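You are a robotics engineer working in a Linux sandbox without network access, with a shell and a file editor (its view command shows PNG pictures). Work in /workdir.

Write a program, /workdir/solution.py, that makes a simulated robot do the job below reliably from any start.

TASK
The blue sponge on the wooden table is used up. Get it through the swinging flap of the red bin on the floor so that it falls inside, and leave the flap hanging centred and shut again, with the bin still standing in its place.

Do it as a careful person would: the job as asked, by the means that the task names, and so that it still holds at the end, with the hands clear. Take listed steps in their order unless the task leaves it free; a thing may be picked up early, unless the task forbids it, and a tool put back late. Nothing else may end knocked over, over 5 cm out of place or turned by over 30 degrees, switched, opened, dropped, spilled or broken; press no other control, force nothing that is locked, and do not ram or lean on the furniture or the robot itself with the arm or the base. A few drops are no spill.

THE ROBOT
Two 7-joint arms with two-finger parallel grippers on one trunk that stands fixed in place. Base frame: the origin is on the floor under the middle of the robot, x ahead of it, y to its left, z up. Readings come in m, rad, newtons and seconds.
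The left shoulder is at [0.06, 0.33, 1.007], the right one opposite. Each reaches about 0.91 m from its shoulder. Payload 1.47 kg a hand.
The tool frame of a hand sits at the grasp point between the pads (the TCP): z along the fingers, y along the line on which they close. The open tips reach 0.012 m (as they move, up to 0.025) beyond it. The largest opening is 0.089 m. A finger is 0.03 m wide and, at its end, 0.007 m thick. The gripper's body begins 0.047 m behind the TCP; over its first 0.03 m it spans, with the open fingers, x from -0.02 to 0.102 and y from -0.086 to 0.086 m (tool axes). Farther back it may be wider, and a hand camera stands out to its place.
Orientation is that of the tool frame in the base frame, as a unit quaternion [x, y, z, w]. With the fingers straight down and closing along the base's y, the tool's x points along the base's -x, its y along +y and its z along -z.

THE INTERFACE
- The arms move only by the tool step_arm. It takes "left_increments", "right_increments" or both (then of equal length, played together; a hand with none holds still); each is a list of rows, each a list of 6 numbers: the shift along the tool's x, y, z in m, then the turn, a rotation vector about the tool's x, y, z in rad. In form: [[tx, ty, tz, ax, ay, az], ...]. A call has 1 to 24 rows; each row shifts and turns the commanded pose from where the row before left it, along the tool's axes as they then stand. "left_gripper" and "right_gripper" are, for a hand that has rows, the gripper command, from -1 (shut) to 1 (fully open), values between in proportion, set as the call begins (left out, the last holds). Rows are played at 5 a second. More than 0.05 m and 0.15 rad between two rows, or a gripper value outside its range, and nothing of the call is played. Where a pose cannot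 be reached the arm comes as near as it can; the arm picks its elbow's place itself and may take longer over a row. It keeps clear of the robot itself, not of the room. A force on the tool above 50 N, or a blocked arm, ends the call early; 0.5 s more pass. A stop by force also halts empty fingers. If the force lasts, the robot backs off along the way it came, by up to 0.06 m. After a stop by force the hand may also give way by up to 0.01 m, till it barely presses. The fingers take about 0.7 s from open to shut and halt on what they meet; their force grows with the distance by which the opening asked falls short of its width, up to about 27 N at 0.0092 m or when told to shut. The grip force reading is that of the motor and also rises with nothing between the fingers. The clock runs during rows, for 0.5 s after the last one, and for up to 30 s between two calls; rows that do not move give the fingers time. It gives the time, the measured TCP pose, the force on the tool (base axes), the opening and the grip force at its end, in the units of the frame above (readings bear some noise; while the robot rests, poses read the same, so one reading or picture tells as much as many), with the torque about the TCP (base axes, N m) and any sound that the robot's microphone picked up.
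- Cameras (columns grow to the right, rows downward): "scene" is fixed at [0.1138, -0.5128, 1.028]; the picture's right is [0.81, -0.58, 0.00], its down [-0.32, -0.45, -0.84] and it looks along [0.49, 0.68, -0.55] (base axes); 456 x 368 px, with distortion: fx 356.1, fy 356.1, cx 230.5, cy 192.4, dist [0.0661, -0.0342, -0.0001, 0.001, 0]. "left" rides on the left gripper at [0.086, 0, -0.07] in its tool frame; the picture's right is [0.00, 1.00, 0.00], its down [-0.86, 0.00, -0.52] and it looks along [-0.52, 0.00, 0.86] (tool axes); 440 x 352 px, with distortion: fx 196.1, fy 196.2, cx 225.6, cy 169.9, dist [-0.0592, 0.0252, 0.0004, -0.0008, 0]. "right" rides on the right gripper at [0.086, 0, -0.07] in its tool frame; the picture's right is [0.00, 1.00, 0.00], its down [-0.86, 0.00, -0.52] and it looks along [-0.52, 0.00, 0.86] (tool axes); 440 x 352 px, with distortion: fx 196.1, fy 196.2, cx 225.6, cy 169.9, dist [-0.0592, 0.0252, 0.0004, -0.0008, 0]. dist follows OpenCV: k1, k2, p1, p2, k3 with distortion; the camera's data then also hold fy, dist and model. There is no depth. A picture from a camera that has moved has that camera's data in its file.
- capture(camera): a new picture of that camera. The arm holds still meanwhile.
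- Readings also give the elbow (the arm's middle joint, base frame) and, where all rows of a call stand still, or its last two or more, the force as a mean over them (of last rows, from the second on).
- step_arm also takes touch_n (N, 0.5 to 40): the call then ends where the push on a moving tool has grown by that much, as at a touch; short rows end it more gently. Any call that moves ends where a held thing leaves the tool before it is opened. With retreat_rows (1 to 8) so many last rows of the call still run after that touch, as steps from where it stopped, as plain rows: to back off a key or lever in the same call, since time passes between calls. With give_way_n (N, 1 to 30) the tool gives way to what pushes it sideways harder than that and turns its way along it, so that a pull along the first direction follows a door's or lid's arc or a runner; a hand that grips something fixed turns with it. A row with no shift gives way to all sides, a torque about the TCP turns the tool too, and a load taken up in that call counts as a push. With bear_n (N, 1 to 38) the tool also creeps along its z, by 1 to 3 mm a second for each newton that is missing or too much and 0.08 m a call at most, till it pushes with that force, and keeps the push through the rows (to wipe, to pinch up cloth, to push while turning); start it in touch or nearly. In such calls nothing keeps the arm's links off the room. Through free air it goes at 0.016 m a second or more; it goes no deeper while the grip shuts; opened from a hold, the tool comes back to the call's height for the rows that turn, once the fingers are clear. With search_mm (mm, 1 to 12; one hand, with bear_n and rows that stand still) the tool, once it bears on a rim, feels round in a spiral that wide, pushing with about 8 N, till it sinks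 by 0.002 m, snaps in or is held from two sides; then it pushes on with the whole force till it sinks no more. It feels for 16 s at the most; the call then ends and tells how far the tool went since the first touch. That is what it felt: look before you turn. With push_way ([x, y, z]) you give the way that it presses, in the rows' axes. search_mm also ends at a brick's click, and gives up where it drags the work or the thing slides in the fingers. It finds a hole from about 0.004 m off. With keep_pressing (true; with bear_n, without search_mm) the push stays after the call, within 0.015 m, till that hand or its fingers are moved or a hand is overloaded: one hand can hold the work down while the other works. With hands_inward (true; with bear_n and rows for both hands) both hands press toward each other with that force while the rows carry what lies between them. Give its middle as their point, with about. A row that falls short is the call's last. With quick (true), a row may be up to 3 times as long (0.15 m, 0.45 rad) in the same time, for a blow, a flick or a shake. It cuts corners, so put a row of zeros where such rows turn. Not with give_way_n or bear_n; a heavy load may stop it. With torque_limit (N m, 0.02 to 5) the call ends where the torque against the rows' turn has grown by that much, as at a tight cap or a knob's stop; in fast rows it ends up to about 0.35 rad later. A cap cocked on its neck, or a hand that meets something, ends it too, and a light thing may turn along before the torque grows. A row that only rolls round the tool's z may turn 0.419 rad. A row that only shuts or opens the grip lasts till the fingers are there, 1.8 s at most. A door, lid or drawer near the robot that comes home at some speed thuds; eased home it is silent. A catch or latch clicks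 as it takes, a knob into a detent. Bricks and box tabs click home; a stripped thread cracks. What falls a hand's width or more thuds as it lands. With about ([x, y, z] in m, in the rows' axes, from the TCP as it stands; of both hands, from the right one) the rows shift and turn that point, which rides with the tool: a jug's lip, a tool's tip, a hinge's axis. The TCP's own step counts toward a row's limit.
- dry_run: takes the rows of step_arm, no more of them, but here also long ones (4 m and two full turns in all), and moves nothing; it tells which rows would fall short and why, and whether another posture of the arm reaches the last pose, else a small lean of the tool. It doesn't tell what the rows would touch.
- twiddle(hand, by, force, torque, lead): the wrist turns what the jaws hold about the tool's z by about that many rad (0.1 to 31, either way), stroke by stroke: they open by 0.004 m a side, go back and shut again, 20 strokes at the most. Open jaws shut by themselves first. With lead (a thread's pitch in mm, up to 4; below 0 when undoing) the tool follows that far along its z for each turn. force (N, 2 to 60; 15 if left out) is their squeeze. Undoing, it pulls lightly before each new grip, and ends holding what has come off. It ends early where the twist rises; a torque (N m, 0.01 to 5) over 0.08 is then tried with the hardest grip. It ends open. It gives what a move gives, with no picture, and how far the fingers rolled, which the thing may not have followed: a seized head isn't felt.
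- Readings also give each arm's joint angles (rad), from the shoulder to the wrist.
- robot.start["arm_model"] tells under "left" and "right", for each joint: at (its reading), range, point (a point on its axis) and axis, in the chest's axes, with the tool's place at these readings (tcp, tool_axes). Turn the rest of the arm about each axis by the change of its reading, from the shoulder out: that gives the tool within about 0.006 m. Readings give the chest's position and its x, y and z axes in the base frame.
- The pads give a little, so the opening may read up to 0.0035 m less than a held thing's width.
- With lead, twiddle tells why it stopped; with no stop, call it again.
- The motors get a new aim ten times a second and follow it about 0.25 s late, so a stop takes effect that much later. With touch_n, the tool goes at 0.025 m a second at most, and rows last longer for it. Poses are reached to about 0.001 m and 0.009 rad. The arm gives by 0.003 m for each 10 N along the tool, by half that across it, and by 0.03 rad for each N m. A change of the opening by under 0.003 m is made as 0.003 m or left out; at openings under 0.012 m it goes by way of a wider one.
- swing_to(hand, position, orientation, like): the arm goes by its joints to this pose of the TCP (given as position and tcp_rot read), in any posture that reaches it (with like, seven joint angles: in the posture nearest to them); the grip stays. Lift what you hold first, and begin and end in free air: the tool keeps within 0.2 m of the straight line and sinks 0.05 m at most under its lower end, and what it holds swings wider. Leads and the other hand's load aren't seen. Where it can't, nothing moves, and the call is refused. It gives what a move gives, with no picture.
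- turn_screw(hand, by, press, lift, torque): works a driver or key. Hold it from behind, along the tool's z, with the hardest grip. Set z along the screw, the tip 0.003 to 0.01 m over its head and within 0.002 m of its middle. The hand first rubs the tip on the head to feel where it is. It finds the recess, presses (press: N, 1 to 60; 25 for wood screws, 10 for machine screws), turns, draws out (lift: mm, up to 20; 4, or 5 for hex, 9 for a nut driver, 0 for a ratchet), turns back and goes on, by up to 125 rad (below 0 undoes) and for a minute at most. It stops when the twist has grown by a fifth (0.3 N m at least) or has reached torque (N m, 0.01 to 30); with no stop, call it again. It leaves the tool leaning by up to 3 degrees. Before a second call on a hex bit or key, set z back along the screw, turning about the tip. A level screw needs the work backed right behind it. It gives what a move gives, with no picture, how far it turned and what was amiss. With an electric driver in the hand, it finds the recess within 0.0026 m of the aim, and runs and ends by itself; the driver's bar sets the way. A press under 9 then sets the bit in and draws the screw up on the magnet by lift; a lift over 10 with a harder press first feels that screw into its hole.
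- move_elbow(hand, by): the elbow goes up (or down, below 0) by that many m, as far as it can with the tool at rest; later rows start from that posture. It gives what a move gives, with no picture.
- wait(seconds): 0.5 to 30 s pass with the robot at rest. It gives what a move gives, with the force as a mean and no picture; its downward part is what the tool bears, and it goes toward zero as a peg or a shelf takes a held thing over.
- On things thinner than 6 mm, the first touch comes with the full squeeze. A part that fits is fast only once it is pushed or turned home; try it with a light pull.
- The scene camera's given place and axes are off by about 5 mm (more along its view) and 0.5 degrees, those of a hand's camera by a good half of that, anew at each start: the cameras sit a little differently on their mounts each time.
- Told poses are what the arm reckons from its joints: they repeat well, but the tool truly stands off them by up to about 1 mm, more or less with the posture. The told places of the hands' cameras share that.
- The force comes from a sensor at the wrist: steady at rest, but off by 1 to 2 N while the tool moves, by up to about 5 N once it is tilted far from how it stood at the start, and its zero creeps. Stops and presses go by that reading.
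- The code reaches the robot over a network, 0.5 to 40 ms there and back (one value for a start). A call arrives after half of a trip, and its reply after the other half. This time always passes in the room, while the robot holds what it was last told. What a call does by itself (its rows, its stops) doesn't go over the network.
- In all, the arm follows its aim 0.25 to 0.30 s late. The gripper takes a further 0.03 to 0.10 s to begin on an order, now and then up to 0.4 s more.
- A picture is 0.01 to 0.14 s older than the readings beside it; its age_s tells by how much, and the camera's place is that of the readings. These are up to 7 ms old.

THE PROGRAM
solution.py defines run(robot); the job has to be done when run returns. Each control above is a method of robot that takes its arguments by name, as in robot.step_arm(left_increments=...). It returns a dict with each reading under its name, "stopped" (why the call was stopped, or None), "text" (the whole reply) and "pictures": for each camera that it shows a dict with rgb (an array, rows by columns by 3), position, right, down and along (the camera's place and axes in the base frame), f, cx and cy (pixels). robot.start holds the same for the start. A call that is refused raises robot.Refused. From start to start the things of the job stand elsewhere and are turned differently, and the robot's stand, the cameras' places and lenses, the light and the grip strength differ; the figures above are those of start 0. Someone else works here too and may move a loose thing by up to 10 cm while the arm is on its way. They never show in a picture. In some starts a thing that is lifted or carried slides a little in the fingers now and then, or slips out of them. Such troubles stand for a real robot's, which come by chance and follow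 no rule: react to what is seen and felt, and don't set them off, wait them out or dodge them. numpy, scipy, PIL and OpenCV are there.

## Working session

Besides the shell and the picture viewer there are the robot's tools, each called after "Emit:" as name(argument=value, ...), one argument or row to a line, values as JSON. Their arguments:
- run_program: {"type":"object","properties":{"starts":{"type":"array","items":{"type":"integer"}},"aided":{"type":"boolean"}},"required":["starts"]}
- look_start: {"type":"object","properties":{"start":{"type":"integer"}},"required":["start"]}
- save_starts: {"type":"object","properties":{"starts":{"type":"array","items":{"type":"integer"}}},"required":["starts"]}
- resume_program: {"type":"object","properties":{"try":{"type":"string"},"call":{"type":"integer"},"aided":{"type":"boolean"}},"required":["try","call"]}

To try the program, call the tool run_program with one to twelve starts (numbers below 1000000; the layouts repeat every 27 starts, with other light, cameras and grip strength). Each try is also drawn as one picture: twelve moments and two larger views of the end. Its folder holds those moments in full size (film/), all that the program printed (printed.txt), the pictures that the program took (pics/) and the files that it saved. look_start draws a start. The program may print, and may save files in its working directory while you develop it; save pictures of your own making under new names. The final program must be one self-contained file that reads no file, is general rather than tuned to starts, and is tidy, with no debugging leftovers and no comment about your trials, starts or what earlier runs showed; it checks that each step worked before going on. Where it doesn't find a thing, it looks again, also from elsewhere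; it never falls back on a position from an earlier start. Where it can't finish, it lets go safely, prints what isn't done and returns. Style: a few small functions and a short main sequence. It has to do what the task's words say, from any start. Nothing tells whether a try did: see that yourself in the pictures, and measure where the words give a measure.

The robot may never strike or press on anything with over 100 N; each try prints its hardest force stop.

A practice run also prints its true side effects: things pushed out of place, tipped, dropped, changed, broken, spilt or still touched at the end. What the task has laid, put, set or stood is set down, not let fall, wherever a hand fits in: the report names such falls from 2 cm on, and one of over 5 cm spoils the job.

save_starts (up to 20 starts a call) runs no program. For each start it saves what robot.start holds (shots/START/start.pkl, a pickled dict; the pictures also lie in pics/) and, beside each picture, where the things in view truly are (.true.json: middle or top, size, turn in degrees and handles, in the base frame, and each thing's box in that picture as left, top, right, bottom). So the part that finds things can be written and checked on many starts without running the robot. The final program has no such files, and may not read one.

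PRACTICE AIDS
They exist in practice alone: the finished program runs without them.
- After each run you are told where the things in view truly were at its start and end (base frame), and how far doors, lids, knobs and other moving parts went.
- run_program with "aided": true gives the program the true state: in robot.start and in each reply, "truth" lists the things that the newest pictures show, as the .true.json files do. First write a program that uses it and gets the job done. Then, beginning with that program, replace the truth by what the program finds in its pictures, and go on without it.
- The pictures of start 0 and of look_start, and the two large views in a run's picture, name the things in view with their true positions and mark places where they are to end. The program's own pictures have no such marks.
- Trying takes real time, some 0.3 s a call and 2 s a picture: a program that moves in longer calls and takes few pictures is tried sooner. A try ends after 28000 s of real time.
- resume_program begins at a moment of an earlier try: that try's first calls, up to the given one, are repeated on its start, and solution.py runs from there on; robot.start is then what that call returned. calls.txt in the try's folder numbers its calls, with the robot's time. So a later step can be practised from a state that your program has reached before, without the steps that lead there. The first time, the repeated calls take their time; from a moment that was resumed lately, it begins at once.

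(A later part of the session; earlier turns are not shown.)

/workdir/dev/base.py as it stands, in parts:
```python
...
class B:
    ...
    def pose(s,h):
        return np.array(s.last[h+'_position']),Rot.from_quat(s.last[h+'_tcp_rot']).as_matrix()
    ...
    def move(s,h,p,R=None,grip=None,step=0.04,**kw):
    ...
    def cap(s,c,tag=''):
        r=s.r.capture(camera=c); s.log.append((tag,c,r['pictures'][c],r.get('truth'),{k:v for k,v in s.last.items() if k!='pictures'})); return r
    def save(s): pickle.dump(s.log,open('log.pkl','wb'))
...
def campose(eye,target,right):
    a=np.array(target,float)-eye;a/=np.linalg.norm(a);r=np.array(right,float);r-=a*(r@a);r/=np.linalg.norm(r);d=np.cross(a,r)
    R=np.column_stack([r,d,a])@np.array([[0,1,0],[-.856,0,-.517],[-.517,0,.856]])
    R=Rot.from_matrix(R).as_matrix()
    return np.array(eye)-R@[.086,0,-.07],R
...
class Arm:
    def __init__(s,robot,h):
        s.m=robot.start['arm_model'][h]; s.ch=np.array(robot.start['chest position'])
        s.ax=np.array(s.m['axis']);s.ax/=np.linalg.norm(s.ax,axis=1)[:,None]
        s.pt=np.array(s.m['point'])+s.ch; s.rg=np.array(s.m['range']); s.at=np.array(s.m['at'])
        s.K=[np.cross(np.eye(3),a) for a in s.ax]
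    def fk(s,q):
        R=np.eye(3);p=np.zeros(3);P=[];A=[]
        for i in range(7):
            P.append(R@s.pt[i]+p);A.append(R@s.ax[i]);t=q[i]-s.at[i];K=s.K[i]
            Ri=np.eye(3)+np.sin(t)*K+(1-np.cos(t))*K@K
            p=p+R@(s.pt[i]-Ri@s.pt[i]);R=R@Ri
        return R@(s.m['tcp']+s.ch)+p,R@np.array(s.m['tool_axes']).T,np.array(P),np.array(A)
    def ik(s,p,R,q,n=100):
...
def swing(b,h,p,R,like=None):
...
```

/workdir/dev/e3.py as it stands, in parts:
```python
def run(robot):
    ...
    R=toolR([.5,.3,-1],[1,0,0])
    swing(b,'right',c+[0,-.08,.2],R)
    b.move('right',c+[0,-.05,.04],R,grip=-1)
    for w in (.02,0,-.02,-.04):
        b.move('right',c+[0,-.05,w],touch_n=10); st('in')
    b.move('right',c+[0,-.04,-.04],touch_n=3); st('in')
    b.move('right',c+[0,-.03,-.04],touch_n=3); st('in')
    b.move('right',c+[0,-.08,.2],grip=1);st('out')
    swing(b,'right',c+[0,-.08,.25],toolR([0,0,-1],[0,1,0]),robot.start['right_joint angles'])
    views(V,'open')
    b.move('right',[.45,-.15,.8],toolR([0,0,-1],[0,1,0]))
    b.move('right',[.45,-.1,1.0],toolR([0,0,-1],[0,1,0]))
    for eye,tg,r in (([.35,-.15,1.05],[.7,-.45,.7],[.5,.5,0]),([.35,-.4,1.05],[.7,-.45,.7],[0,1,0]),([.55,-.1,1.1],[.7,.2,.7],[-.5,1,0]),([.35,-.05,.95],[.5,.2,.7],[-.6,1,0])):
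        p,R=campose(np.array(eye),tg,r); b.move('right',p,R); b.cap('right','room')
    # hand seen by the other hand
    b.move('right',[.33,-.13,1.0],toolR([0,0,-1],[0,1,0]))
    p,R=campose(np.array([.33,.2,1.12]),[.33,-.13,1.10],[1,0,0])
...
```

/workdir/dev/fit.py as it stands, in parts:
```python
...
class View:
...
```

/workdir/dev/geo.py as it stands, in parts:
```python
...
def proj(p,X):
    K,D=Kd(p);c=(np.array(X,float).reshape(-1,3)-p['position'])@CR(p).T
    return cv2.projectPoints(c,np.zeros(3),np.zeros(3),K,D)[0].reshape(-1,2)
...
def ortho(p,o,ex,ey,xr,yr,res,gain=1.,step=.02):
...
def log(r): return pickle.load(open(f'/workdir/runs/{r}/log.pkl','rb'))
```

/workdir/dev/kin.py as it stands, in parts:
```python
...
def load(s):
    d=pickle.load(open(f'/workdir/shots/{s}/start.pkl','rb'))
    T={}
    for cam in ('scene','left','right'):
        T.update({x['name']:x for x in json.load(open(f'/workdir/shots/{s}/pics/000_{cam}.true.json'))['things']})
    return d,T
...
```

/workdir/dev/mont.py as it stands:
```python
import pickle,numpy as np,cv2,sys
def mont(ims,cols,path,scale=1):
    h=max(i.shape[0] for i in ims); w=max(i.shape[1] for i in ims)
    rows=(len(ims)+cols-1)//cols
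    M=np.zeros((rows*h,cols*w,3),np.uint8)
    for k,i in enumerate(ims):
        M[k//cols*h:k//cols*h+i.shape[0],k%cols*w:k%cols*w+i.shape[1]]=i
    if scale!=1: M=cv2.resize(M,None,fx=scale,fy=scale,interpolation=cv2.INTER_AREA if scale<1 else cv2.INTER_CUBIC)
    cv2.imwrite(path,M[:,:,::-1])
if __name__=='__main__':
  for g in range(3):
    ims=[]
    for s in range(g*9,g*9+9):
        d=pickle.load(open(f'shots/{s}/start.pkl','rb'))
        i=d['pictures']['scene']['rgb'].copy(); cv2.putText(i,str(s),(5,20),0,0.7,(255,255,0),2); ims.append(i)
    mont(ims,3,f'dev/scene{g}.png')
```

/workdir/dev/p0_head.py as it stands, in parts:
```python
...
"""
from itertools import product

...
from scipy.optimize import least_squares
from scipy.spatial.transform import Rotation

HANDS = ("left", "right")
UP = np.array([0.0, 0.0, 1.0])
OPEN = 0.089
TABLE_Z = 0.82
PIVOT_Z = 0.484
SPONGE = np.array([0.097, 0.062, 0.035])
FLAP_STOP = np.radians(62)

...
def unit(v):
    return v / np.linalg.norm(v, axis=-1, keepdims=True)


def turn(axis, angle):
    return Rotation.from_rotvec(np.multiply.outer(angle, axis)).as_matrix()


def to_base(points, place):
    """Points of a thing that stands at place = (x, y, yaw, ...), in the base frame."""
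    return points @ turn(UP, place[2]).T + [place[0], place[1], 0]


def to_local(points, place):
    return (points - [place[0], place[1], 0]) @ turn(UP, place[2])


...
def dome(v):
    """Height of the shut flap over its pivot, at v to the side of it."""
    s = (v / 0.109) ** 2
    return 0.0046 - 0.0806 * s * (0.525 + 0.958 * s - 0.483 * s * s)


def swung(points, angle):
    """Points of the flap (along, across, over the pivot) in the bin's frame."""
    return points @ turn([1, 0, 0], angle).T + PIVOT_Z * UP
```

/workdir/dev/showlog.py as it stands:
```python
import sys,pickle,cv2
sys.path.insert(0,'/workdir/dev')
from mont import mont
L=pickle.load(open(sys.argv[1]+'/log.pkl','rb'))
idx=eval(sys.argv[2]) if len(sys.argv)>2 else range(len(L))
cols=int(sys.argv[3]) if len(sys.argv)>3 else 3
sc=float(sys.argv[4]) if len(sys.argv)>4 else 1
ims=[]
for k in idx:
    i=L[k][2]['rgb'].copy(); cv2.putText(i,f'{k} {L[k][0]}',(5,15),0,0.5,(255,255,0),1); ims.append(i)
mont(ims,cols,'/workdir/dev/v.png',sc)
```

Emit:
run_program(
  starts=[25],
)

```text
start 25: the program ran to its end; ended at 82 s after 60 calls; force stops 0; side effects: none; picture: runs/007_start25/film.png
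truly, at the start (base frame, m): sponge middle [0.764, 0.509, 0.838]; oily rag bin middle [0.762, 0.001, 0.249], turned 7.0 degrees; oily rag bin flap middle [0.762, -0.002, 0.456], turned to 0.0 degrees (shut 0.0, open -62.0)
truly, at the end (base frame, m): sponge middle [0.764, 0.509, 0.838]; oily rag bin middle [0.762, 0.001, 0.249], turned 7.0 degrees; abrasive pad middle [0.403, 0.686, 0.831]; oily rag bin flap middle [0.762, -0.002, 0.456], turned to 0.0 degrees (shut 0.0, open -62.0); dull brass knob middle [0.506, 0.817, 0.857], turned -135.0 degrees; blunt centre punch middle [0.619, 0.69, 0.826], turned -43.0 degrees
truly, parts that move: oily rag bin flap turns from 0 (shut) to -62 (open) degrees: 0 at the start, 0 to 0 on the way, 0 at the end
 0.34 0.  ] real [ 0.47  0.06  0.05  2.23 -0.01  0.34  0.01] dE 0.001 dW 0.001
(55, 30, 0) plan [ 2.01  0.53 -1.45  2.24  0.    0.33  0.  ] real [ 0.63  0.09  0.    2.16 -1.    0.59  0.69] dE 0.146 dW 0.052
(45, 60, 0) plan [ 1.77  1.12 -1.19  2.06  0.    0.1  -0.  ] real [ 0.78  0.52 -0.04  1.92 -1.6   0.78  0.93] dE 0.235 dW 0.069
(40, 80, 0) plan [ 1.72  1.54 -1.16  1.92  0.    0.01 -0.  ] real [ 0.84  0.84 -0.1   1.78 -1.85  0.89  0.93] dE 0.264 dW 0.068
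(35, 80, 0) plan [ 1.55  1.67 -1.06  1.74  0.   -0.06  0.01] real [ 0.77  1.08 -0.12  1.61 -1.92  0.77  0.96] dE 0.234 dW 0.069
(35, 80, 90) plan [ 1.38  1.77 -1.    1.54  0.    0.01 -1.59] real [ 0.78  1.3  -0.24  1.4  -1.76  0.62 -0.69] dE 0.181 dW 0.066
(28, 60, 90) plan [ 1.2   1.57 -0.82  1.6   0.   -0.18 -1.56] real [ 0.66  1.24 -0.2   1.41 -1.88  0.4  -0.39] dE 0.153 dW 0.084
(40, 60, 90) plan [ 1.56  1.24 -1.    1.92  0.    0.   -1.59] real [ 0.83  0.78 -0.18  1.78 -1.63  0.6  -0.6 ] dE 0.195 dW 0.072
(55, 0, 130) plan [ 0.68  0.13 -0.08  2.15  0.    0.34 -2.26] real [ 0.14  0.15  0.45  2.14 -0.19  0.35 -2.12] dE 0.022 dW 0.010
(55, 0, 0) plan [ 0.57  0.14  0.03  2.14  0.    0.35 -0.  ] real [ 0.4   0.14  0.19  2.14 -0.06  0.35  0.04] dE 0.007 dW 0.003
(55, 0, -130) plan [ 0.62  0.14 -0.03  2.14  0.    0.35  2.27] real [ 0.66  0.14 -0.06  2.14  0.01  0.35  2.26] dE 0.001 dW 0.001
(55, 0, 0) plan [ 0.63  0.14 -0.04  2.14  0.    0.35 -0.  ] real [ 0.39  0.14  0.2   2.14 -0.08  0.35  0.06] dE 0.009 dW 0.004
wait plan [ 0.64  0.14 -0.05  2.14  0.    0.35  0.  ] real [ 0.4   0.14  0.2   2.14 -0.08  0.35  0.06] dE 0.009 dW 0.004
 plan [-0.74 -1.04 -0.    2.68  0.    0.88 -0.01] real [-0.31 -1.09 -0.28  2.66 -0.45  0.97  0.36] dE 0.112 dW 0.027
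(60, 0, 0) plan [ 0.3  -0.47 -0.01  2.5   0.    0.49  0.  ] real [-0.01 -0.49  0.28  2.5   0.28  0.51 -0.21] dE 0.042 dW 0.015
(40, 0, 0) plan [ 0.49  0.5  -0.01  2.15  0.   -0.06  0.  ] real [ 0.31  0.52  0.08  2.1  -0.68 -0.02  0.58] dE 0.029 dW 0.044
(22, 0, 90) plan [ 0.47  1.21  0.01  1.67  0.   -0.37  1.57] real [ 0.44  1.21  0.09  1.66  0.14 -0.37  1.39] dE 0.007 dW 0.014
(22, 30, 90) plan [ 0.07  1.29  0.45  1.67  0.   -0.36  1.58] real [ 0.06  1.3   0.47  1.67  0.04 -0.36  1.52] dE 0.002 dW 0.004
(45, -30, -90) plan [ 1.36  0.77 -0.66  2.24  0.    0.06 -1.57] real [ 0.18  1.18  0.92  1.77  1.44 -1.15  2.63] dE 0.250 dW 0.131
(45, 0, -90) plan [ 0.63  0.83 -0.    2.14  0.    0.09 -1.57] real [ 0.03  1.4   1.    1.63  1.65 -0.95  2.56] dE 0.190 dW 0.133
```

```bash
cd /workdir/dev; head -6 ../runs/007_start25/printed.txt | cut -c1-150; cat > t6.py <<'E'
from geo import *
exec(open('base.py').read())
L=log('007_start25');d,T=load(25)
class R0: start=d
def track(a,q,p,R,W=np.ones(7),n=30):
    p0,Ra,_,_=a.fk(q);rv=Rot.from_matrix(Ra.T@R).as_rotvec();q=q.copy()
    for k in range(1,n+1):
        pt=p0+(p-p0)*k/n;Rt=Ra@Rot.from_rotvec(rv*k/n).as_matrix()
        for it in range(2):
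            pp,RR,P,A=a.fk(q);e=np.r_[pt-pp,.3*Rot.from_matrix(Rt@RR.T).as_rotvec()]
            J=np.vstack([np.cross(A,pp-P).T,.3*A.T]);q+=W*(J.T@np.linalg.solve(J*W@J.T+1e-5*np.eye(6),e))
    return q
for k in range(1,len(L)):
    h='left' if k<12 else 'right'
    if k==12: continue
    a=Arm(R0,h);q0=np.array(L[k-1][4][h+'_joint angles']);q1=np.array(L[k][4][h+'_joint angles']);p,R,P,_=a.fk(q1)
    q=track(a,q0,p,R);print(k,np.round(q1-q0,2),np.round(q-q1,2),np.round(np.linalg.norm(a.fk(q)[2][3:5]-P[3:5],axis=1),3))
E
python3 t6.py; cd ..; python3 dev/showlog.py runs/007_start25 "[2,4,5,8,13,15]" 3 1.2
```

```text
lift plan [ 0.32 -0.22 -0.    1.95  0.    1.41 -2.82] real [-0.35 -0.27  0.58  1.95  0.15  1.43 -2.96] dE 0.046 dW 0.010
lift plan [ 0.2  -0.18  0.02  1.91  0.    1.42 -2.92] real [-0.57 -0.24  0.7   1.9   0.15  1.43 -3.05] dE 0.045 dW 0.010
swing plan [-0.65 -0.87 -0.    2.59  0.    0.81 -0.  ] real [-0.67 -0.87  0.01  2.59  0.02  0.81 -0.02] dE 0.004 dW 0.001
swing plan [ 0.49 -0.33 -0.01  2.39  0.    0.48  0.  ] real [ 0.47 -0.33  0.01  2.39  0.02  0.48 -0.01] dE 0.003 dW 0.001
wait plan [ 0.49 -0.33 -0.01  2.39  0.    0.48 -0.  ] real [ 0.47 -0.33  0.01  2.39  0.02  0.48 -0.01] dE 0.002 dW 0.001
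(55, 0, 0) plan [0.51 0.06 0.01 2.23 0.   0.34 0.  ] real [ 0.47  0.06  0.05  2.23 -0.01  0.34  0.01] dE 0.001 dW 0.001
1 [ 0.16  0.04 -0.04 -0.08 -0.98  0.25  0.68] [ 0. -0. -0.  0.  0. -0. -0.] [0. 0.]
2 [ 0.15  0.43 -0.04 -0.24 -0.61  0.2   0.24] [ 0.01  0.   -0.01 -0.    0.   -0.    0.  ] [0.001 0.   ]
3 [ 0.06  0.31 -0.06 -0.14 -0.25  0.11 -0.  ] [ 0.  0. -0. -0.  0. -0.  0.] [0.001 0.   ]
4 [-0.07  0.24 -0.02 -0.18 -0.07 -0.13  0.03] [-0.01 -0.    0.02  0.   -0.01  0.01 -0.  ] [0.003 0.   ]
5 [ 0.01  0.22 -0.12 -0.21  0.16 -0.14 -1.65] [ 0.  0. -0. -0.  0. -0.  0.] [0. 0.]
6 [-0.12 -0.06  0.04  0.02 -0.12 -0.23  0.3 ] [-0. -0.  0.  0. -0.  0. -0.] [0. 0.]
7 [ 0.17 -0.46  0.02  0.36  0.26  0.2  -0.2 ] [ 0.  0. -0. -0.  0. -0.  0.] [0.001 0.   ]
8 [-0.69 -0.63  0.63  0.37  1.44 -0.25 -1.53] [ 0.02 -0.   -0.02  0.    0.01 -0.   -0.01] [0.001 0.   ]
9 [ 0.25 -0.01 -0.26 -0.    0.13  0.    2.16] [ 0.01 -0.   -0.01  0.    0.   -0.   -0.  ] [0. 0.]
10 [ 0.25 -0.   -0.25  0.    0.09  0.    2.21] [ 0.01  0.   -0.01 -0.    0.    0.   -0.  ] [0. 0.]
11 [-0.26  0.    0.26  0.   -0.11 -0.   -2.18] [ 0.01 -0.   -0.01  0.    0.   -0.   -0.  ] [0. 0.]
13 [ 0.32  1.01 -0.21 -0.39 -0.97 -0.53  0.78] [ 0. -0. -0.  0.  0. -0. -0.] [0. 0.]
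14 [ 0.13  0.69  0.01 -0.44  0.82 -0.35  0.81] [ 0.01 -0.   -0.02  0.   -0.03  0.    0.04] [0.002 0.003]
15 [-0.38  0.09  0.39  0.   -0.1   0.01  0.14] [ 0.   -0.   -0.    0.   -0.01  0.    0.01] [0.    0.001]
16 [ 0.13 -0.12  0.44  0.1   1.4  -0.79  1.11] [-0.04  0.05  0.06 -0.   -0.05 -0.06 -0.01] [0.016 0.001]
17 [-0.16  0.23  0.08 -0.13  0.21  0.2  -0.07] [-0.  0.  0.  0. -0. -0.  0.] [0.001 0.   ]
```

View /workdir/dev/v.png

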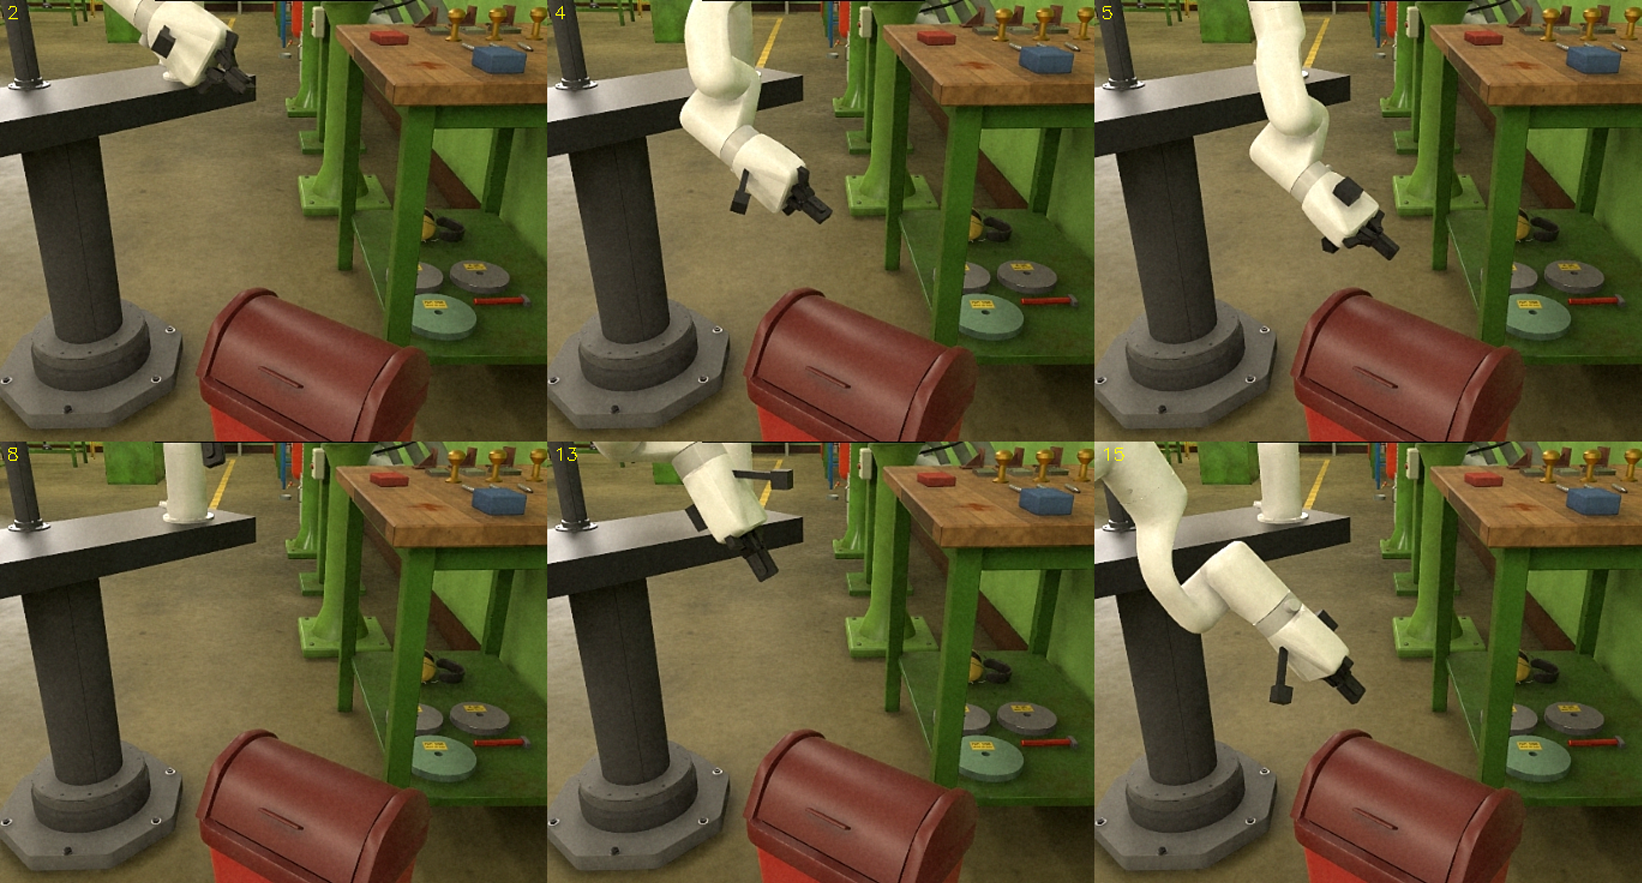

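```bash
cd /workdir; cat > dev/e5.py <<'E'
def run(robot):
    b=B(robot)
    for h in ('left','right'):
        p,R=b.pose(h); b.move(h,[p[0],p[1],1.08],grip=-1)
    def sq(h,q):
        p,R,_,_=Arm(robot,h).fk(np.array(q))
        b.last=b.r.swing_to(hand=h,position=list(map(float,p)),orientation=list(Rot.from_matrix(R).as_quat()),like=list(map(float,q))); print(h,np.array(q),np.array(b.last[h+'_joint angles']))
    p,R=campose(np.array([.42,.18,1.25]),[.42,-.33,1.3],[1,0,0])
    swing(b,'left',p,R)
    for q in ([0,.6,0,1.3,0,.3,0],[0,.8,1.57,1.0,0,.3,0],[0,.8,-1.57,1.0,0,.3,0],[0,.9,0,1.0,1.57,.8,0],[0,.9,0,1.0,-1.57,.8,0],[0,.9,0,1.0,3.0,-.8,0],[.3,.6,.7,1.5,.8,1.2,0],[.2,.9,-.7,1.5,-.8,-.5,0],[0,1.3,2.8,1.2,0,.3,0],[0,1.0,1.57,1.2,1.57,.3,0],[0,.9,-1.,1.2,2.3,.3,0],[0,.7,1.,1.2,-2.3,.3,0]):
        try: sq('right',q)
        except robot.Refused as e: print('refused',e); continue
        b.last=robot.wait(seconds=.5);b.cap('left')
    b.save()
E
cat dev/base.py dev/e5.py > solution.py
```

```text
(no output)
```

Emit:
run_program(
  starts=[25],
)

```text
start 25: the program ran to its end; ended at 71 s after 39 calls; force stops 0; side effects: none; picture: runs/008_start25/film.png
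truly, at the start (base frame, m): sponge middle [0.764, 0.509, 0.838]; oily rag bin middle [0.762, 0.001, 0.249], turned 7.0 degrees; oily rag bin flap middle [0.762, -0.002, 0.456], turned to 0.0 degrees (shut 0.0, open -62.0)
truly, at the end (base frame, m): sponge middle [0.764, 0.509, 0.838]; oily rag bin middle [0.762, 0.001, 0.249], turned 7.0 degrees
truly, parts that move: oily rag bin flap turns from 0 (shut) to -62 (open) degrees: 0 at the start, 0 to 0 on the way, 0 at the end
swing left [-0.0432 -0.3543  0.0925  1.8617  1.1554  1.5564  1.6465] [-0.063 -0.358  0.106  1.862  1.159  1.56   1.644] None
right [0.  0.6 0.  1.3 0.  0.3 0. ] [ 0.023  0.6   -0.03   1.299  0.049  0.3   -0.037]
right [0.   0.8  1.57 1.   0.   0.3  0.  ] [-0.002  0.782  1.548  1.004  0.051  0.295 -0.021]
right [ 0.    0.8  -1.57  1.    0.    0.3   0.  ] [ 0.     0.787 -1.553  0.998 -0.042  0.302  0.017]
right [0.   0.9  0.   1.   1.57 0.8  0.  ] [-0.017  0.902  0.038  0.997  1.538  0.785  0.007]
right [ 0.    0.9   0.    1.   -1.57  0.8   0.  ] [-0.002  0.901  0.005  1.    -1.569  0.803 -0.002]
right [ 0.   0.9  0.   1.   3.  -0.8  0. ] [-0.045  0.906  0.115  0.997  2.868 -0.813  0.073]
right [0.3 0.6 0.7 1.5 0.8 1.2 0. ] [0.295 0.599 0.707 1.504 0.799 1.194 0.002]
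right [ 0.2  0.9 -0.7  1.5 -0.8 -0.5  0. ] [ 0.182  0.883 -0.66   1.511 -0.778 -0.485 -0.051]
right [0.  1.3 2.8 1.2 0.  0.3 0. ] [ 0.007  1.302  2.806  1.201 -0.021  0.298  0.012]
right [0.   1.   1.57 1.2  1.57 0.3  0.  ] [ 0.002  0.993  1.557  1.197  1.588  0.311 -0.002]
right [ 0.   0.9 -1.   1.2  2.3  0.3  0. ] [-0.014  0.89  -0.97   1.19   2.306  0.283 -0.026]
right [ 0.   0.7  1.   1.2 -2.3  0.3  0. ] [ 0.023  0.684  0.958  1.192 -2.293  0.293  0.026]
```

```bash
cd /workdir/dev; cat > t7.py <<'E'
from fit import *
exec(open('base.py').read())
L=log('008_start25');d,T=load(25)
class R0: start=d
a=Arm(R0,'right')
def frames(q):
    R=np.eye(3);p=np.zeros(3);F=[]
    _,_,P,A=a.fk(np.zeros(7))
    for i in range(7):
        Ri=Rot.from_rotvec(A[i]*q[i]).as_matrix();p=p+R@(P[i]-Ri@P[i]);R=R@Ri;F.append((R,p))
    return F
S=a.pt[0]
def white(v):
    r=v.rgb;mx=r.max(2);mn=r.min(2);return cv2.morphologyEx(((mx>70)&((mx-mn)<.33*mx)).astype(np.uint8),cv2.MORPH_CLOSE,np.ones((3,3)))
V=[View(l[2]) for l in L]
ims=[]
for k in (0,1,2,3):
    q=L[k][4]['right_joint angles'];F=frames(q);row=[]
    for li,zr in ((2,(0.08,.38)),(3,(.22,.52)),(4,(.42,.72)),(5,(.55,.85))):
        R,p=F[li];o=R@(S+[0,0,0])+p
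        view=R.T@(L[k][2]['position']-(o+R@[0,0,np.mean(zr)]));view/=np.linalg.norm(view)
        ax=0 if abs(view[1])>abs(view[0]) else 1
        im=ortho(L[k][2],o,R[:,ax],R[:,2],(-.15,.15),zr,.0011,1.1,.04)
        cv2.putText(im,'L%d %s view %.1f %.1f %.1f'%(li+1,'xy'[ax],*view),(30,265),0,.45,(255,0,0),1);ims.append(im)
mont(ims,4,'v.png',1.2)
E
python3 t7.py
```

```text
(no output)
```

View /workdir/dev/v.png

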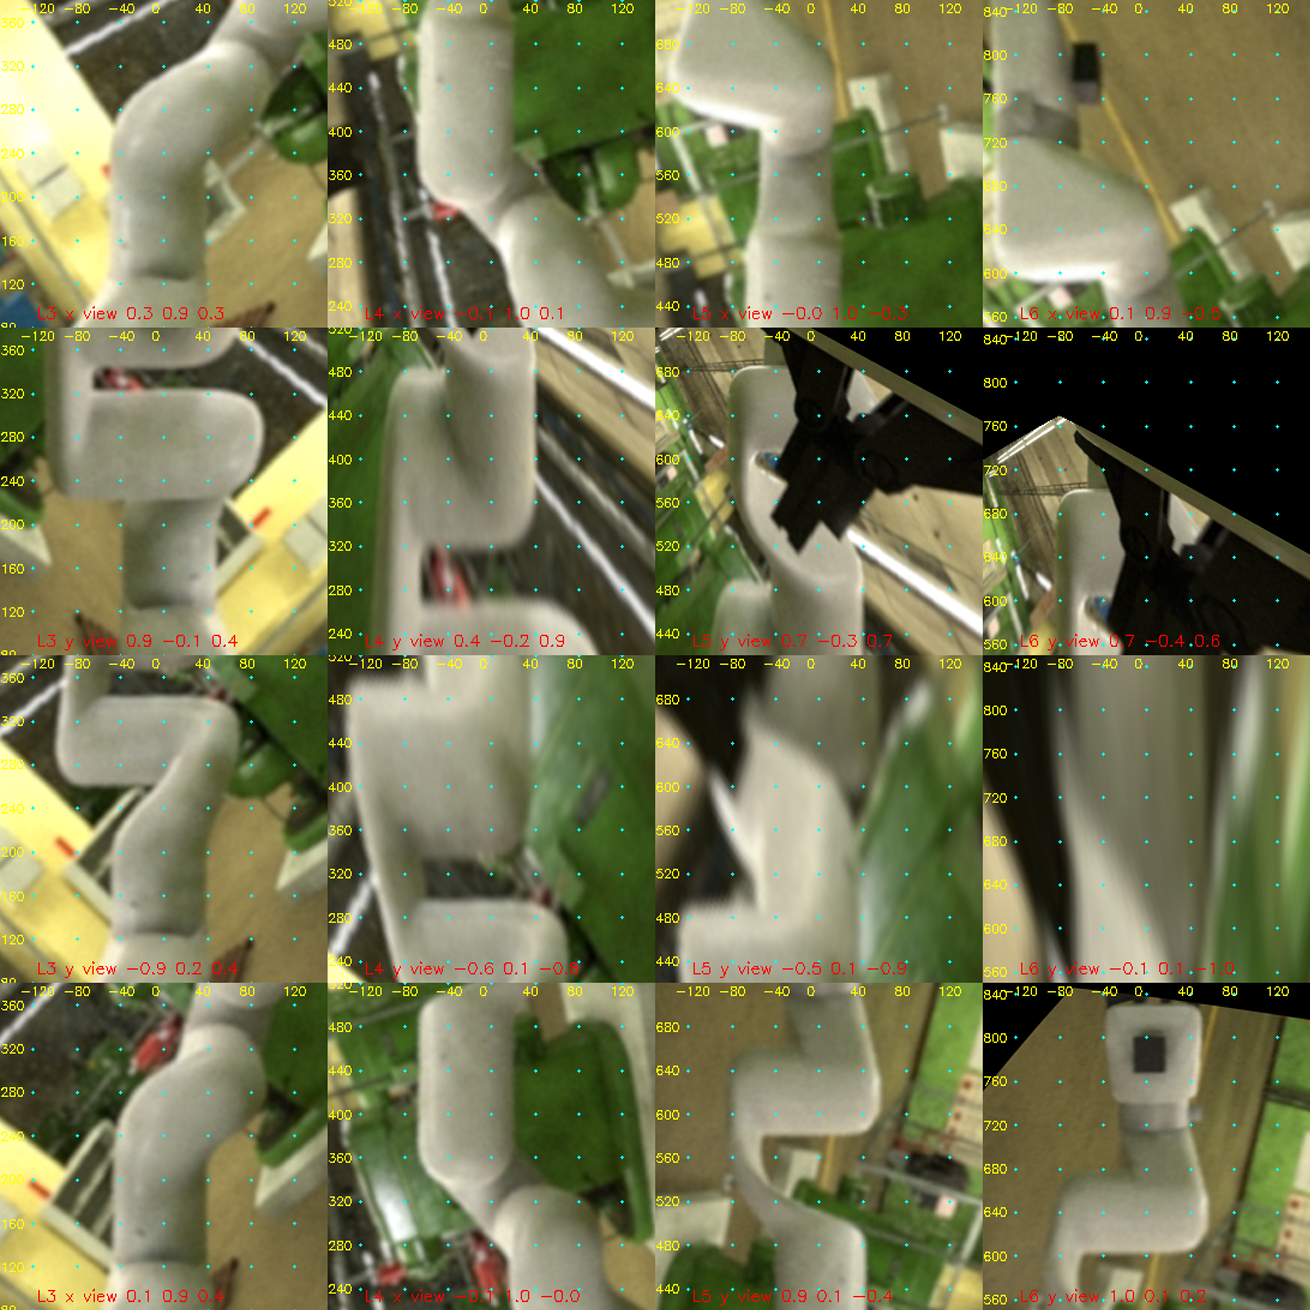

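```bash
cd /workdir/dev; cat > p2_plan.py <<'E'

# ---------------------------------------------------------------- arms and obstacles

# Boxes (low corner, high corner, rounding in plan). The furniture is given from the
# table's near corner, with x toward the wall and y along the table's front.
FURNITURE = [
    ((0, 0, 0.778), (0.56, 1.0, TABLE_Z), 0),        # table top
    ((0.025, 0.025, 0.72), (0.535, 1.0, 0.78), 0),   # apron
    ((0.02, 0.02, 0), (0.075, 0.075, 0.78), 0),      # front leg
    ((0.485, 0.02, 0), (0.54, 0.075, 0.78), 0),      # back leg
    ((0.05, 0.45, 0.8), (0.56, 1.0, 0.92), 0),       # tools on the table
    ((0.60, -2, 0), (1, 2, 3), 0),                   # wall
    ((0.35, -0.59, 0), (0.35, -0.59, 0.62), 0.2),    # drum
    ((0.14, -0.65, 0.6), (0.39, -0.52, 0.97), 0),    # pump and crank
    ((0.05, -0.9, 0.5), (0.3, -0.65, 0.97), 0),      # hose
]
ROBOT_STAND = [((-0.2, -0.48, 0.67), (0.17, 0.48, 0.75), 0), ((0, 0, 0), (0, 0, 0.7), 0.09),
               ((0.06, 0.33, 0.7), (0.06, 0.33, 1.06), 0.08)]
BIN_WALLS = [((0, 0.11, 0), (0.16, 0.13, 0.408), 0), ((0.136, 0, 0), (0.16, 0.13, 0.408), 0)]

# Balls round the right arm's links, from the shoulder, with all joints at zero:
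# (joint that carries it, x, y, z, radius).
LINK_BALLS = np.array([
    (2, 0, 0, 0.16, 0.052), (2, 0, 0.01, 0.23, 0.055), (2, 0.04, 0.035, 0.285, 0.055),
    (3, 0.052, -0.015, 0.293, 0.052), (3, 0.052, -0.065, 0.293, 0.052),
    (3, -0.02, -0.065, 0.375, 0.052), (3, -0.025, 0, 0.385, 0.052),
    (3, -0.025, -0.06, 0.45, 0.052), (3, -0.025, 0, 0.455, 0.05),
    (4, -0.025, -0.01, 0.51, 0.048), (4, -0.025, -0.05, 0.57, 0.04),
    (5, -0.025, -0.046, 0.636, 0.05), (5, -0.025, 0.015, 0.636, 0.05),
    (5, -0.065, 0.01, 0.64, 0.048), (5, -0.1, 0, 0.635, 0.05), (5, -0.101, 0, 0.69, 0.045)])
JOINT_LOW = np.array([-2.0, -1.4, -2.4, 0.6, -2.7, -1.4, -2.95])
JOINT_HIGH = np.array([2.4, 1.95, 2.4, 2.75, 2.7, 1.8, 2.95])
PARKED = np.array([-0.5, -0.8, 0, 2.3, 0, 1.2, 0])
AMPLE = 0.03


def hand_balls(opening, loaded):
    """The hand as balls (x, y, z, radius) in the tool frame, the fingers' eight first."""
    y, spread = opening / 2, opening / OPEN
    z = TIP_REACH - 0.013 * spread ** 2
    half = [(-0.009, y + 0.004, z - 0.006, 0.006), (0.009, y + 0.004, z - 0.006, 0.006),
            (-0.007, y + 0.006, z - 0.022, 0.009), (0.007, y + 0.006, z - 0.022, 0.009),
            (0, y + 0.011, z - 0.045, 0.013),
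            (0, 0.047 + 0.028 * spread, -0.048 - 0.022 * spread, 0.012),
            (0, 0.033, -0.068, 0.027), (0, 0.025, -0.103, 0.034), (0, 0.018, -0.135, 0.038),
            (0, 0.048, -0.168, 0.016)]
    middle = [(0, 0, -0.068, 0.027), (0, 0, -0.17, 0.041), (-0.04, 0, -0.103, 0.028),
              (0.092, 0, -0.078, 0.025), (0.06, 0, -0.11, 0.014)]
    load = [(x, 0, 0.015, 0.045) for x in (-0.025, 0.025)] if loaded else []
    return np.array([(a, b * s, c, r) for a, b, c, r in half for s in (1, -1)] + middle + load)


class Arm:
    """Kinematics of one arm, for whole batches of postures q."""

    def __init__(self, start, hand):
        model, chest = start["arm_model"][hand], np.array(start["chest position"])
        self.hand, self.at = hand, np.array(model["at"])
        self.axes, self.pivots = unit(np.array(model["axis"])), model["point"] + chest
        self.tcp, self.tool_axes = model["tcp"] + chest, np.array(model["tool_axes"]).T
        self.carriers = LINK_BALLS[:, 0].astype(int)
        R, shift = (a[self.carriers] for a in self.frames(np.zeros(7)))
        at_zero = LINK_BALLS[:, 1:4] * [1, -np.sign(self.pivots[0, 1]), 1] + self.pivots[0]
        self.link_points = apply(np.swapaxes(R, -1, -2), at_zero - shift)

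    def frames(self, q):
        R, shift, frames = np.eye(3), np.zeros(3), []
        for i, (axis, pivot) in enumerate(zip(self.axes, self.pivots)):
            joint = turn(axis, q[..., i] - self.at[i])
            shift = shift + apply(R, pivot - joint @ pivot)
            R = R @ joint
            frames.append((R, shift))
        return np.stack([f[0] for f in frames], -3), np.stack([f[1] for f in frames], -2)

    def tool(self, q, frames=None):
        R, shift = frames or self.frames(q)
        return R[..., 6, :, :] @ self.tcp + shift[..., 6, :], R[..., 6, :, :] @ self.tool_axes

    def balls(self, q, opening=0.0, loaded=False):
        """Centres and radii of balls round hand and links."""
        R, shift = frames = self.frames(q)
        p, tool = self.tool(q, frames)
        hand = hand_balls(opening, loaded)
        links = apply(R[..., self.carriers, :, :], self.link_points) + shift[..., self.carriers, :]
        centres = np.concatenate([p[..., None, :] + hand[:, :3] @ np.swapaxes(tool, -1, -2), links], -2)
        return centres, np.r_[hand[:, 3], LINK_BALLS[:, 4]]

    def reach(self, q, aim, tool=None, steps=5):
        """Least joint change, as the robot makes it, that puts the TCP at aim.

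        aim may be a function of the tool's axes; these stay free unless tool is given.
        Gives the postures and by how much they miss.
        """
        for step in range(steps + 1):
            R, shift = frames = self.frames(q)
            p, now = self.tool(q, frames)
            miss = (aim(now) if callable(aim) else aim) - p
            axes = apply(R, self.axes)
            J = np.cross(axes, p[:, None] - apply(R, self.pivots) - shift)
            if tool is not None:
                twist = Rotation.from_matrix(tool @ np.swapaxes(now, -1, -2)).as_rotvec()
                miss, J = np.c_[miss, 0.3 * twist], np.concatenate([J, 0.3 * axes], -1)
            if step == steps:
                return q, np.linalg.norm(miss, axis=1)
            damped = np.swapaxes(J, 1, 2) @ J + 5e-5 * np.eye(J.shape[2])
            change = (J @ np.linalg.solve(damped, miss[..., None]))[..., 0]
            change /= np.maximum(np.abs(change).max(1, keepdims=True) / 0.5, 1)
            q = np.clip(q + change, JOINT_LOW, JOINT_HIGH)


def box_distance(points, boxes):
    nearest = np.inf
    x, y, z = np.moveaxis(points, -1, 0)
    for low, high, rounding in boxes:
        dx, dy, dz = (np.maximum(np.maximum(a - c, c - b), 0) for a, b, c in zip(low, high, (x, y, z)))
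        flat = np.maximum(np.sqrt(dx * dx + dy * dy) - rounding, 0)
        nearest = np.minimum(nearest, flat * flat + dz * dz)
    return np.sqrt(nearest)


def bin_distances(points, place, flap):
    """Distances to the bin's fixed parts and to its flap, both domes taken as arcs."""
    local = to_local(points, place)
    u, v, w = np.abs(local[..., 0]), local[..., 1], local[..., 2] - PIVOT_Z
    arch = np.hypot(np.maximum(np.hypot(v, w + 0.11) - 0.121, 0),
                    np.maximum(np.abs(u - 0.147) - 0.011, 0))
    frame = np.minimum(arch, box_distance(np.abs(local), BIN_WALLS))
    cos, sin = np.cos(flap), np.sin(flap)
    v, w = np.abs(v * cos + w * sin), w * cos - v * sin + 0.109
    shell = np.where(np.arctan2(v, w) < 1.28, np.hypot(v, w) - 0.113, np.hypot(v - 0.109, w - 0.033))
    return frame, np.hypot(shell, np.maximum(u - 0.13, 0))


class Room:
    """The arms, and where table and bin stand: (x, y, yaw), the bin's with the flap's angle."""

    def __init__(self, start, table, bin_place):
        self.arms = {hand: Arm(start, hand) for hand in HANDS}
        self.table, self.bin = table, bin_place

    def margin(self, hand, q, opening=0.0, loaded=False, flap=None, touching=None, other=PARKED):
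        """Room to spare (m) in these postures; below zero a posture won't do."""
        centres, radii = self.arms[hand].balls(q, opening, loaded)
        angle = np.asarray(self.bin[3] if flap is None else flap)[..., None]
        frame, shell = (2 * (d - radii - 0.004) for d in bin_distances(centres, self.bin, angle))
        furniture = box_distance(to_local(centres, self.table), FURNITURE) - radii - 0.01
        if touching:
            {"flap": shell, "table": furniture}[touching][..., :8] = AMPLE
        stand = box_distance(np.abs(centres), ROBOT_STAND) - radii - 0.01
        stand[..., -len(LINK_BALLS):3 - len(LINK_BALLS)] = AMPLE
        second, second_radii = self.arms[other_hand(hand)].balls(other)
        apart = cKDTree(second).query(centres, distance_upper_bound=0.2)[0] - radii - 0.08
        return np.minimum(np.min([furniture, stand, frame, shell, apart], axis=(0, -1)), AMPLE)


# ---------------------------------------------------------------- planning

Plan = namedtuple("Plan", "score hand path")


def worth(margin, path, miss=0.0):
    """Score of paths by their least margin, joint ends included; under FAILS they won't do."""
    ends = 0.06 * np.minimum(path - JOINT_LOW, JOINT_HIGH - path).min((1, 2))
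    jumps = 0.1 * (0.9 - np.abs(np.diff(path, axis=1, prepend=path[:, :1])).max((1, 2)))
    margin = np.where(miss < 0.001, np.min([margin, ends + 1e-4, jumps], axis=0), np.minimum(margin, 0) - miss)
    return np.where(margin > 0, np.log(np.abs(margin) + 0.002), FAILS - 10 + 100 * margin)


def search(hand, judge, low=(), high=(), count=500, rounds=9):
    """Evolves a posture and further numbers between low and high for the best path.

    judge gives scores and paths for a batch of postures and of such numbers.
    """
    low, high = np.r_[JOINT_LOW, low], np.r_[JOINT_HIGH, high]
    genes = RANDOM.uniform(low, high, (3 * count, len(low)))
    genes[:, :7] = RANDOM.normal([0.4, 0.8, 0, 1.4, 0, 0.3, 0], [0.4, 0.4, 0.8, 0.5, 0.9, 0.5, 1.6],
                                 (3 * count, 7))
    for spread in np.geomspace(0.12, 0.012, rounds):
        genes = np.clip(genes, low, high)
        scores, paths = judge(genes[:, :7], *genes[:, 7:].T)
        order = np.argsort(-scores)
        genes[:, :7] = paths[:, paths.shape[1] // 2]
        best = genes[order[:count // 12]]
        noise = spread * (high - low) * RANDOM.normal(size=(count, len(low))) * RANDOM.random((count, 1))
        genes = np.r_[best, best[RANDOM.integers(len(best), size=count)] + noise]
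    return Plan(scores[order[0]], hand, paths[order[0]])


def best_of(plans):
    return max(plans, key=lambda plan: plan.score)


def plan_push(room, hand, start, end):
    """Shut fingertips come to one spot of the flap, follow it from start to end and leave."""
    arm, side = room.arms[hand], np.sign(start - end)
    angles = np.linspace(start, end, 5)
    stages = [(start, 0.015, 0.05), (start, 0.015, 0), *((a, 0, 0) for a in angles),
              (end, 0.015, 0), (end, 0.015, 0.07)]

    def judge(q, along, across):
        across = side * across
        slope = (dome(across + 0.001) - dome(across - 0.001)) / 0.002
        spot = np.c_[along, across, dome(across)]
        normal = unit(np.c_[0 * slope, -slope, 1 + 0 * slope])
        levers = []

        def aim(tool, angle, off, back):
            axes = turn(UP, room.bin[2]) @ turn([1, 0, 0], angle)
            n, tangent = normal @ axes.T, np.cross(normal, [1, 0, 0]) @ axes.T
            tips = FINGERTIPS @ np.swapaxes(tool, 1, 2)
            aside = apply(tips, tangent)
            height = apply(tips, n) + aside ** 2 / 0.2
            levers.append(side * (across + aside[np.arange(len(n)), height.argmin(1)]))
            touch = to_base(swung(spot, angle), room.bin) + (off - height.min(1))[:, None] * n
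            return touch - TIP_REACH * tool[:, :, 2] + back * unit(UP - tool[:, :, 2])

        path, miss, lever = np.zeros((len(q), len(stages), 7)), 0, np.inf
        for i, seed in [(4, None), (3, 4), (2, 3), (1, 2), (0, 1), (5, 4), (6, 5), (7, 6), (8, 7)]:
            path[:, i], missed = arm.reach(q if seed is None else path[:, seed],
                                           lambda tool: aim(tool, *stages[i]), steps=3 if seed else 8)
            miss, lever = np.maximum(miss, missed), np.minimum(lever, levers[-1])
        margin = room.margin(hand, path, flap=[s[0] for s in stages], touching="flap").min(1)
        return worth(margin, path, miss) + 2 * np.log(np.clip(lever, 0.005, 0.06) / 0.06), path

    return search(hand, judge, (-0.11, 0.025), (0.11, 0.068))


def plan_drop(room, hand, held, flap):
    """The sponge (corners in the tool frame) comes down into the middle of the gap."""
    arm, side = room.arms[hand], -np.sign(flap)
    v = side * np.linspace(0, 0.109, 20)
    inner, outer = (side * swung(np.c_[0 * v, v, dome(v)], flap)[:, 1]).max() + 0.002, 0.111

    def extent(tool):
        body = held @ np.swapaxes(turn(UP, -room.bin[2]) @ tool, 1, 2)
        return body.min(1), body.max(1)

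    def judge(q, along, bottom):
        def aim(tool):
            low, high = extent(tool)
            middle = np.c_[along, 0 * along + side * (inner + outer) / 2] - (low + high)[:, :2] / 2
            return to_base(np.c_[middle, bottom - low[:, 2]], room.bin)

        q, miss = arm.reach(q, aim, steps=8)
        p, tool = arm.tool(q)
        path = [q]
        for rise in (0.04, 0.09):
            q, missed = arm.reach(q, p + rise * UP, tool)
            path, miss = [q] + path, np.maximum(miss, missed)
        path = np.stack(path, 1)
        margin = np.minimum(room.margin(hand, path, 0.055, flap=flap).min(1),
                            room.margin(hand, path, OPEN, flap=flap).min(1))
        margin = np.minimum(margin, room.margin(hand, path[:, 0], 0.055, True, flap))
        size = np.subtract(*extent(tool)[::-1])
        play = np.minimum(outer - inner - size[:, 1], 0.22 - 2 * np.abs(along) - size[:, 0]) / 2
        fit = 150 * np.minimum(play, 0.013) - 12 * (bottom - 0.4) - 2
        return worth(np.minimum(margin, 3 * (play + 0.004)), path, miss) + fit, path

    return search(hand, judge, (-0.07, 0.385), (0.07, 0.5))


def plan_grasp(room, hand, sponge):
    """Open fingers come round the sponge: from above its middle if that is within reach."""
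    arm = room.arms[hand]
    length = turn(UP, sponge.place[2])[:, 0]

    def judge(q, tilt, twist, shift):
        tilt, shift = np.maximum(tilt, 0), np.maximum(shift, 0)
        twist = twist * shift / 0.05
        ahead = length * np.sign(length[:2] @ (sponge.place[:2] - arm.pivots[0, :2]))
        closing = turn(UP, twist) @ np.cross(ahead, UP)
        z = np.sin(tilt)[:, None] * np.cross(UP, closing) - np.cos(tilt)[:, None] * UP
        closing = closing * np.where(np.abs(q[:, 6:]) < 1.6, 1, -1)
        tool = np.stack([np.cross(closing, z), closing, z], -1)
        height = np.maximum(0.005 + 0.022 * np.cos(tilt) + 0.015 * np.sin(tilt), sponge.size[2] - 0.015)
        p = np.c_[sponge.place[:2] - np.outer(shift, ahead[:2]), TABLE_Z + height]
        path, miss = [], 0
        for back in (0, 0.05, 0.11):
            q, missed = arm.reach(q, p + back * unit(UP - z), tool, steps=5 if path else 12)
            path, miss = [q] + path, np.maximum(miss, missed)
        path = np.stack(path, 1)
        margin = room.margin(hand, path, OPEN, touching="table").min(1)
        return worth(np.minimum(margin, 0.012), path, miss) - 2 * tilt - 120 * shift - np.abs(twist), path

    return search(hand, judge, (-0.3, -0.35, -0.03), (1.3, 0.35, sponge.size[0] / 2 + 0.008))


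def plan_route(room, hand, start, goal, **state):
    """Postures between which the joints can turn evenly without touching anything."""
    arm = room.arms[hand]
    share = np.linspace(0, 1, 14)[:, None]
    wanted = np.interp(np.arange(28), (0, 4, 23, 27), (room.margin(hand, start, **state) - 0.003, 0.025,
                                                      0.025, room.margin(hand, goal, **state) - 0.003))

    def judge(via):
        postures = np.concatenate([start + share * (via - start)[:, None],
                                   via[:, None] + share * (goal - via)[:, None]], 1)
        margin = room.margin(hand, postures, **state)
        lack = np.maximum(wanted - margin, 0).max(1)
        blocked = (margin < np.minimum(wanted, 0)).any(1)
        way = np.linalg.norm(np.diff(arm.tool(postures)[0], axis=1), axis=2).sum(1)
        turns = np.linalg.norm(via - start, axis=1) + np.linalg.norm(goal - via, axis=1)
        return (FAILS - 10) * blocked - 150 * lack - way - 0.3 * turns, via[:, None]

    middle = (start + goal) / 2
    direct = Plan(judge(middle[None])[0][0], hand, middle[None])
    plan = best_of([direct, search(hand, judge, count=120, rounds=7)])
    return plan._replace(path=np.array([start, plan.path[0], goal]))

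E
python3 - <<'E'
s=open('/workdir/dev/p0_head.py').read()
s=s.replace("from itertools import product","from collections import namedtuple\nfrom itertools import product").replace("from scipy.spatial.transform","from scipy.spatial import cKDTree\nfrom scipy.spatial.transform")
s=s.replace("OPEN = 0.089\n","OPEN = 0.089\nTIP_REACH = 0.025\nFAILS = -25\nRANDOM = np.random.default_rng(0)\n")
s=s.replace('''def turn(axis, angle):
    return Rotation.from_rotvec(np.multiply.outer(angle, axis)).as_matrix()
''','''def other_hand(hand):
    return HANDS[1 - HANDS.index(hand)]


def apply(matrices, vectors):
    return (matrices @ vectors[..., None])[..., 0]


def turn(axis, angle):
    """Rotation matrices about a unit axis."""
    cross, angle = np.cross(np.eye(3), axis), np.asarray(angle)[..., None, None]
    return np.eye(3) + np.sin(angle) * cross + (1 - np.cos(angle)) * (cross @ cross)
''')
s+='''
# Edges of the shut fingers, from the middle of their tips.
FINGERTIPS = np.array([(x, y * half, z) for x in (-0.015, 0, 0.015) for y in (-1, 0, 1)
                       for half, z in ((0.007, 0), (0.013, -0.012), (0.013, -0.035))])
Sponge = namedtuple("Sponge", "place size")

'''
open('/workdir/dev/p0_head.py','w').write(s)
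E
cat > t8.py <<'E'
from geo import *
exec(open('p0_head.py').read()+open('p2_plan.py').read())
def over(p,st,start,z=1.3):
    im=cv2.resize(p['rgb'],None,fx=z,fy=z)
    for h in HANDS:
        c,r=Arm(start,h).balls(np.array(st[h+'_joint angles']),st[h+'_grip_width'])
        dep=(c-p['position'])@p['along'];uv=proj(p,c)
        for u,d,rr,cc in zip(uv,dep,r,c):
            if d>.15 and np.linalg.norm(cc-p['position'])<1.6*d: cv2.circle(im,tuple((u*z).astype(int)),int(rr*p['f']/d*z),(255,0,255) if h=='left' else (0,0,255),1,cv2.LINE_AA)
    return im
ims=[];d25=load(25)[0]
L=log('007_start25')
for k in (4,5,15): ims.append(over(L[k][2],L[k][4],d25))
for s in (2,11,24): d=load(s)[0];ims.append(over(d['pictures']['scene'],d,d))
mont(ims,3,'v.png')
E
python3 t8.py
```

```text
(no output)
```

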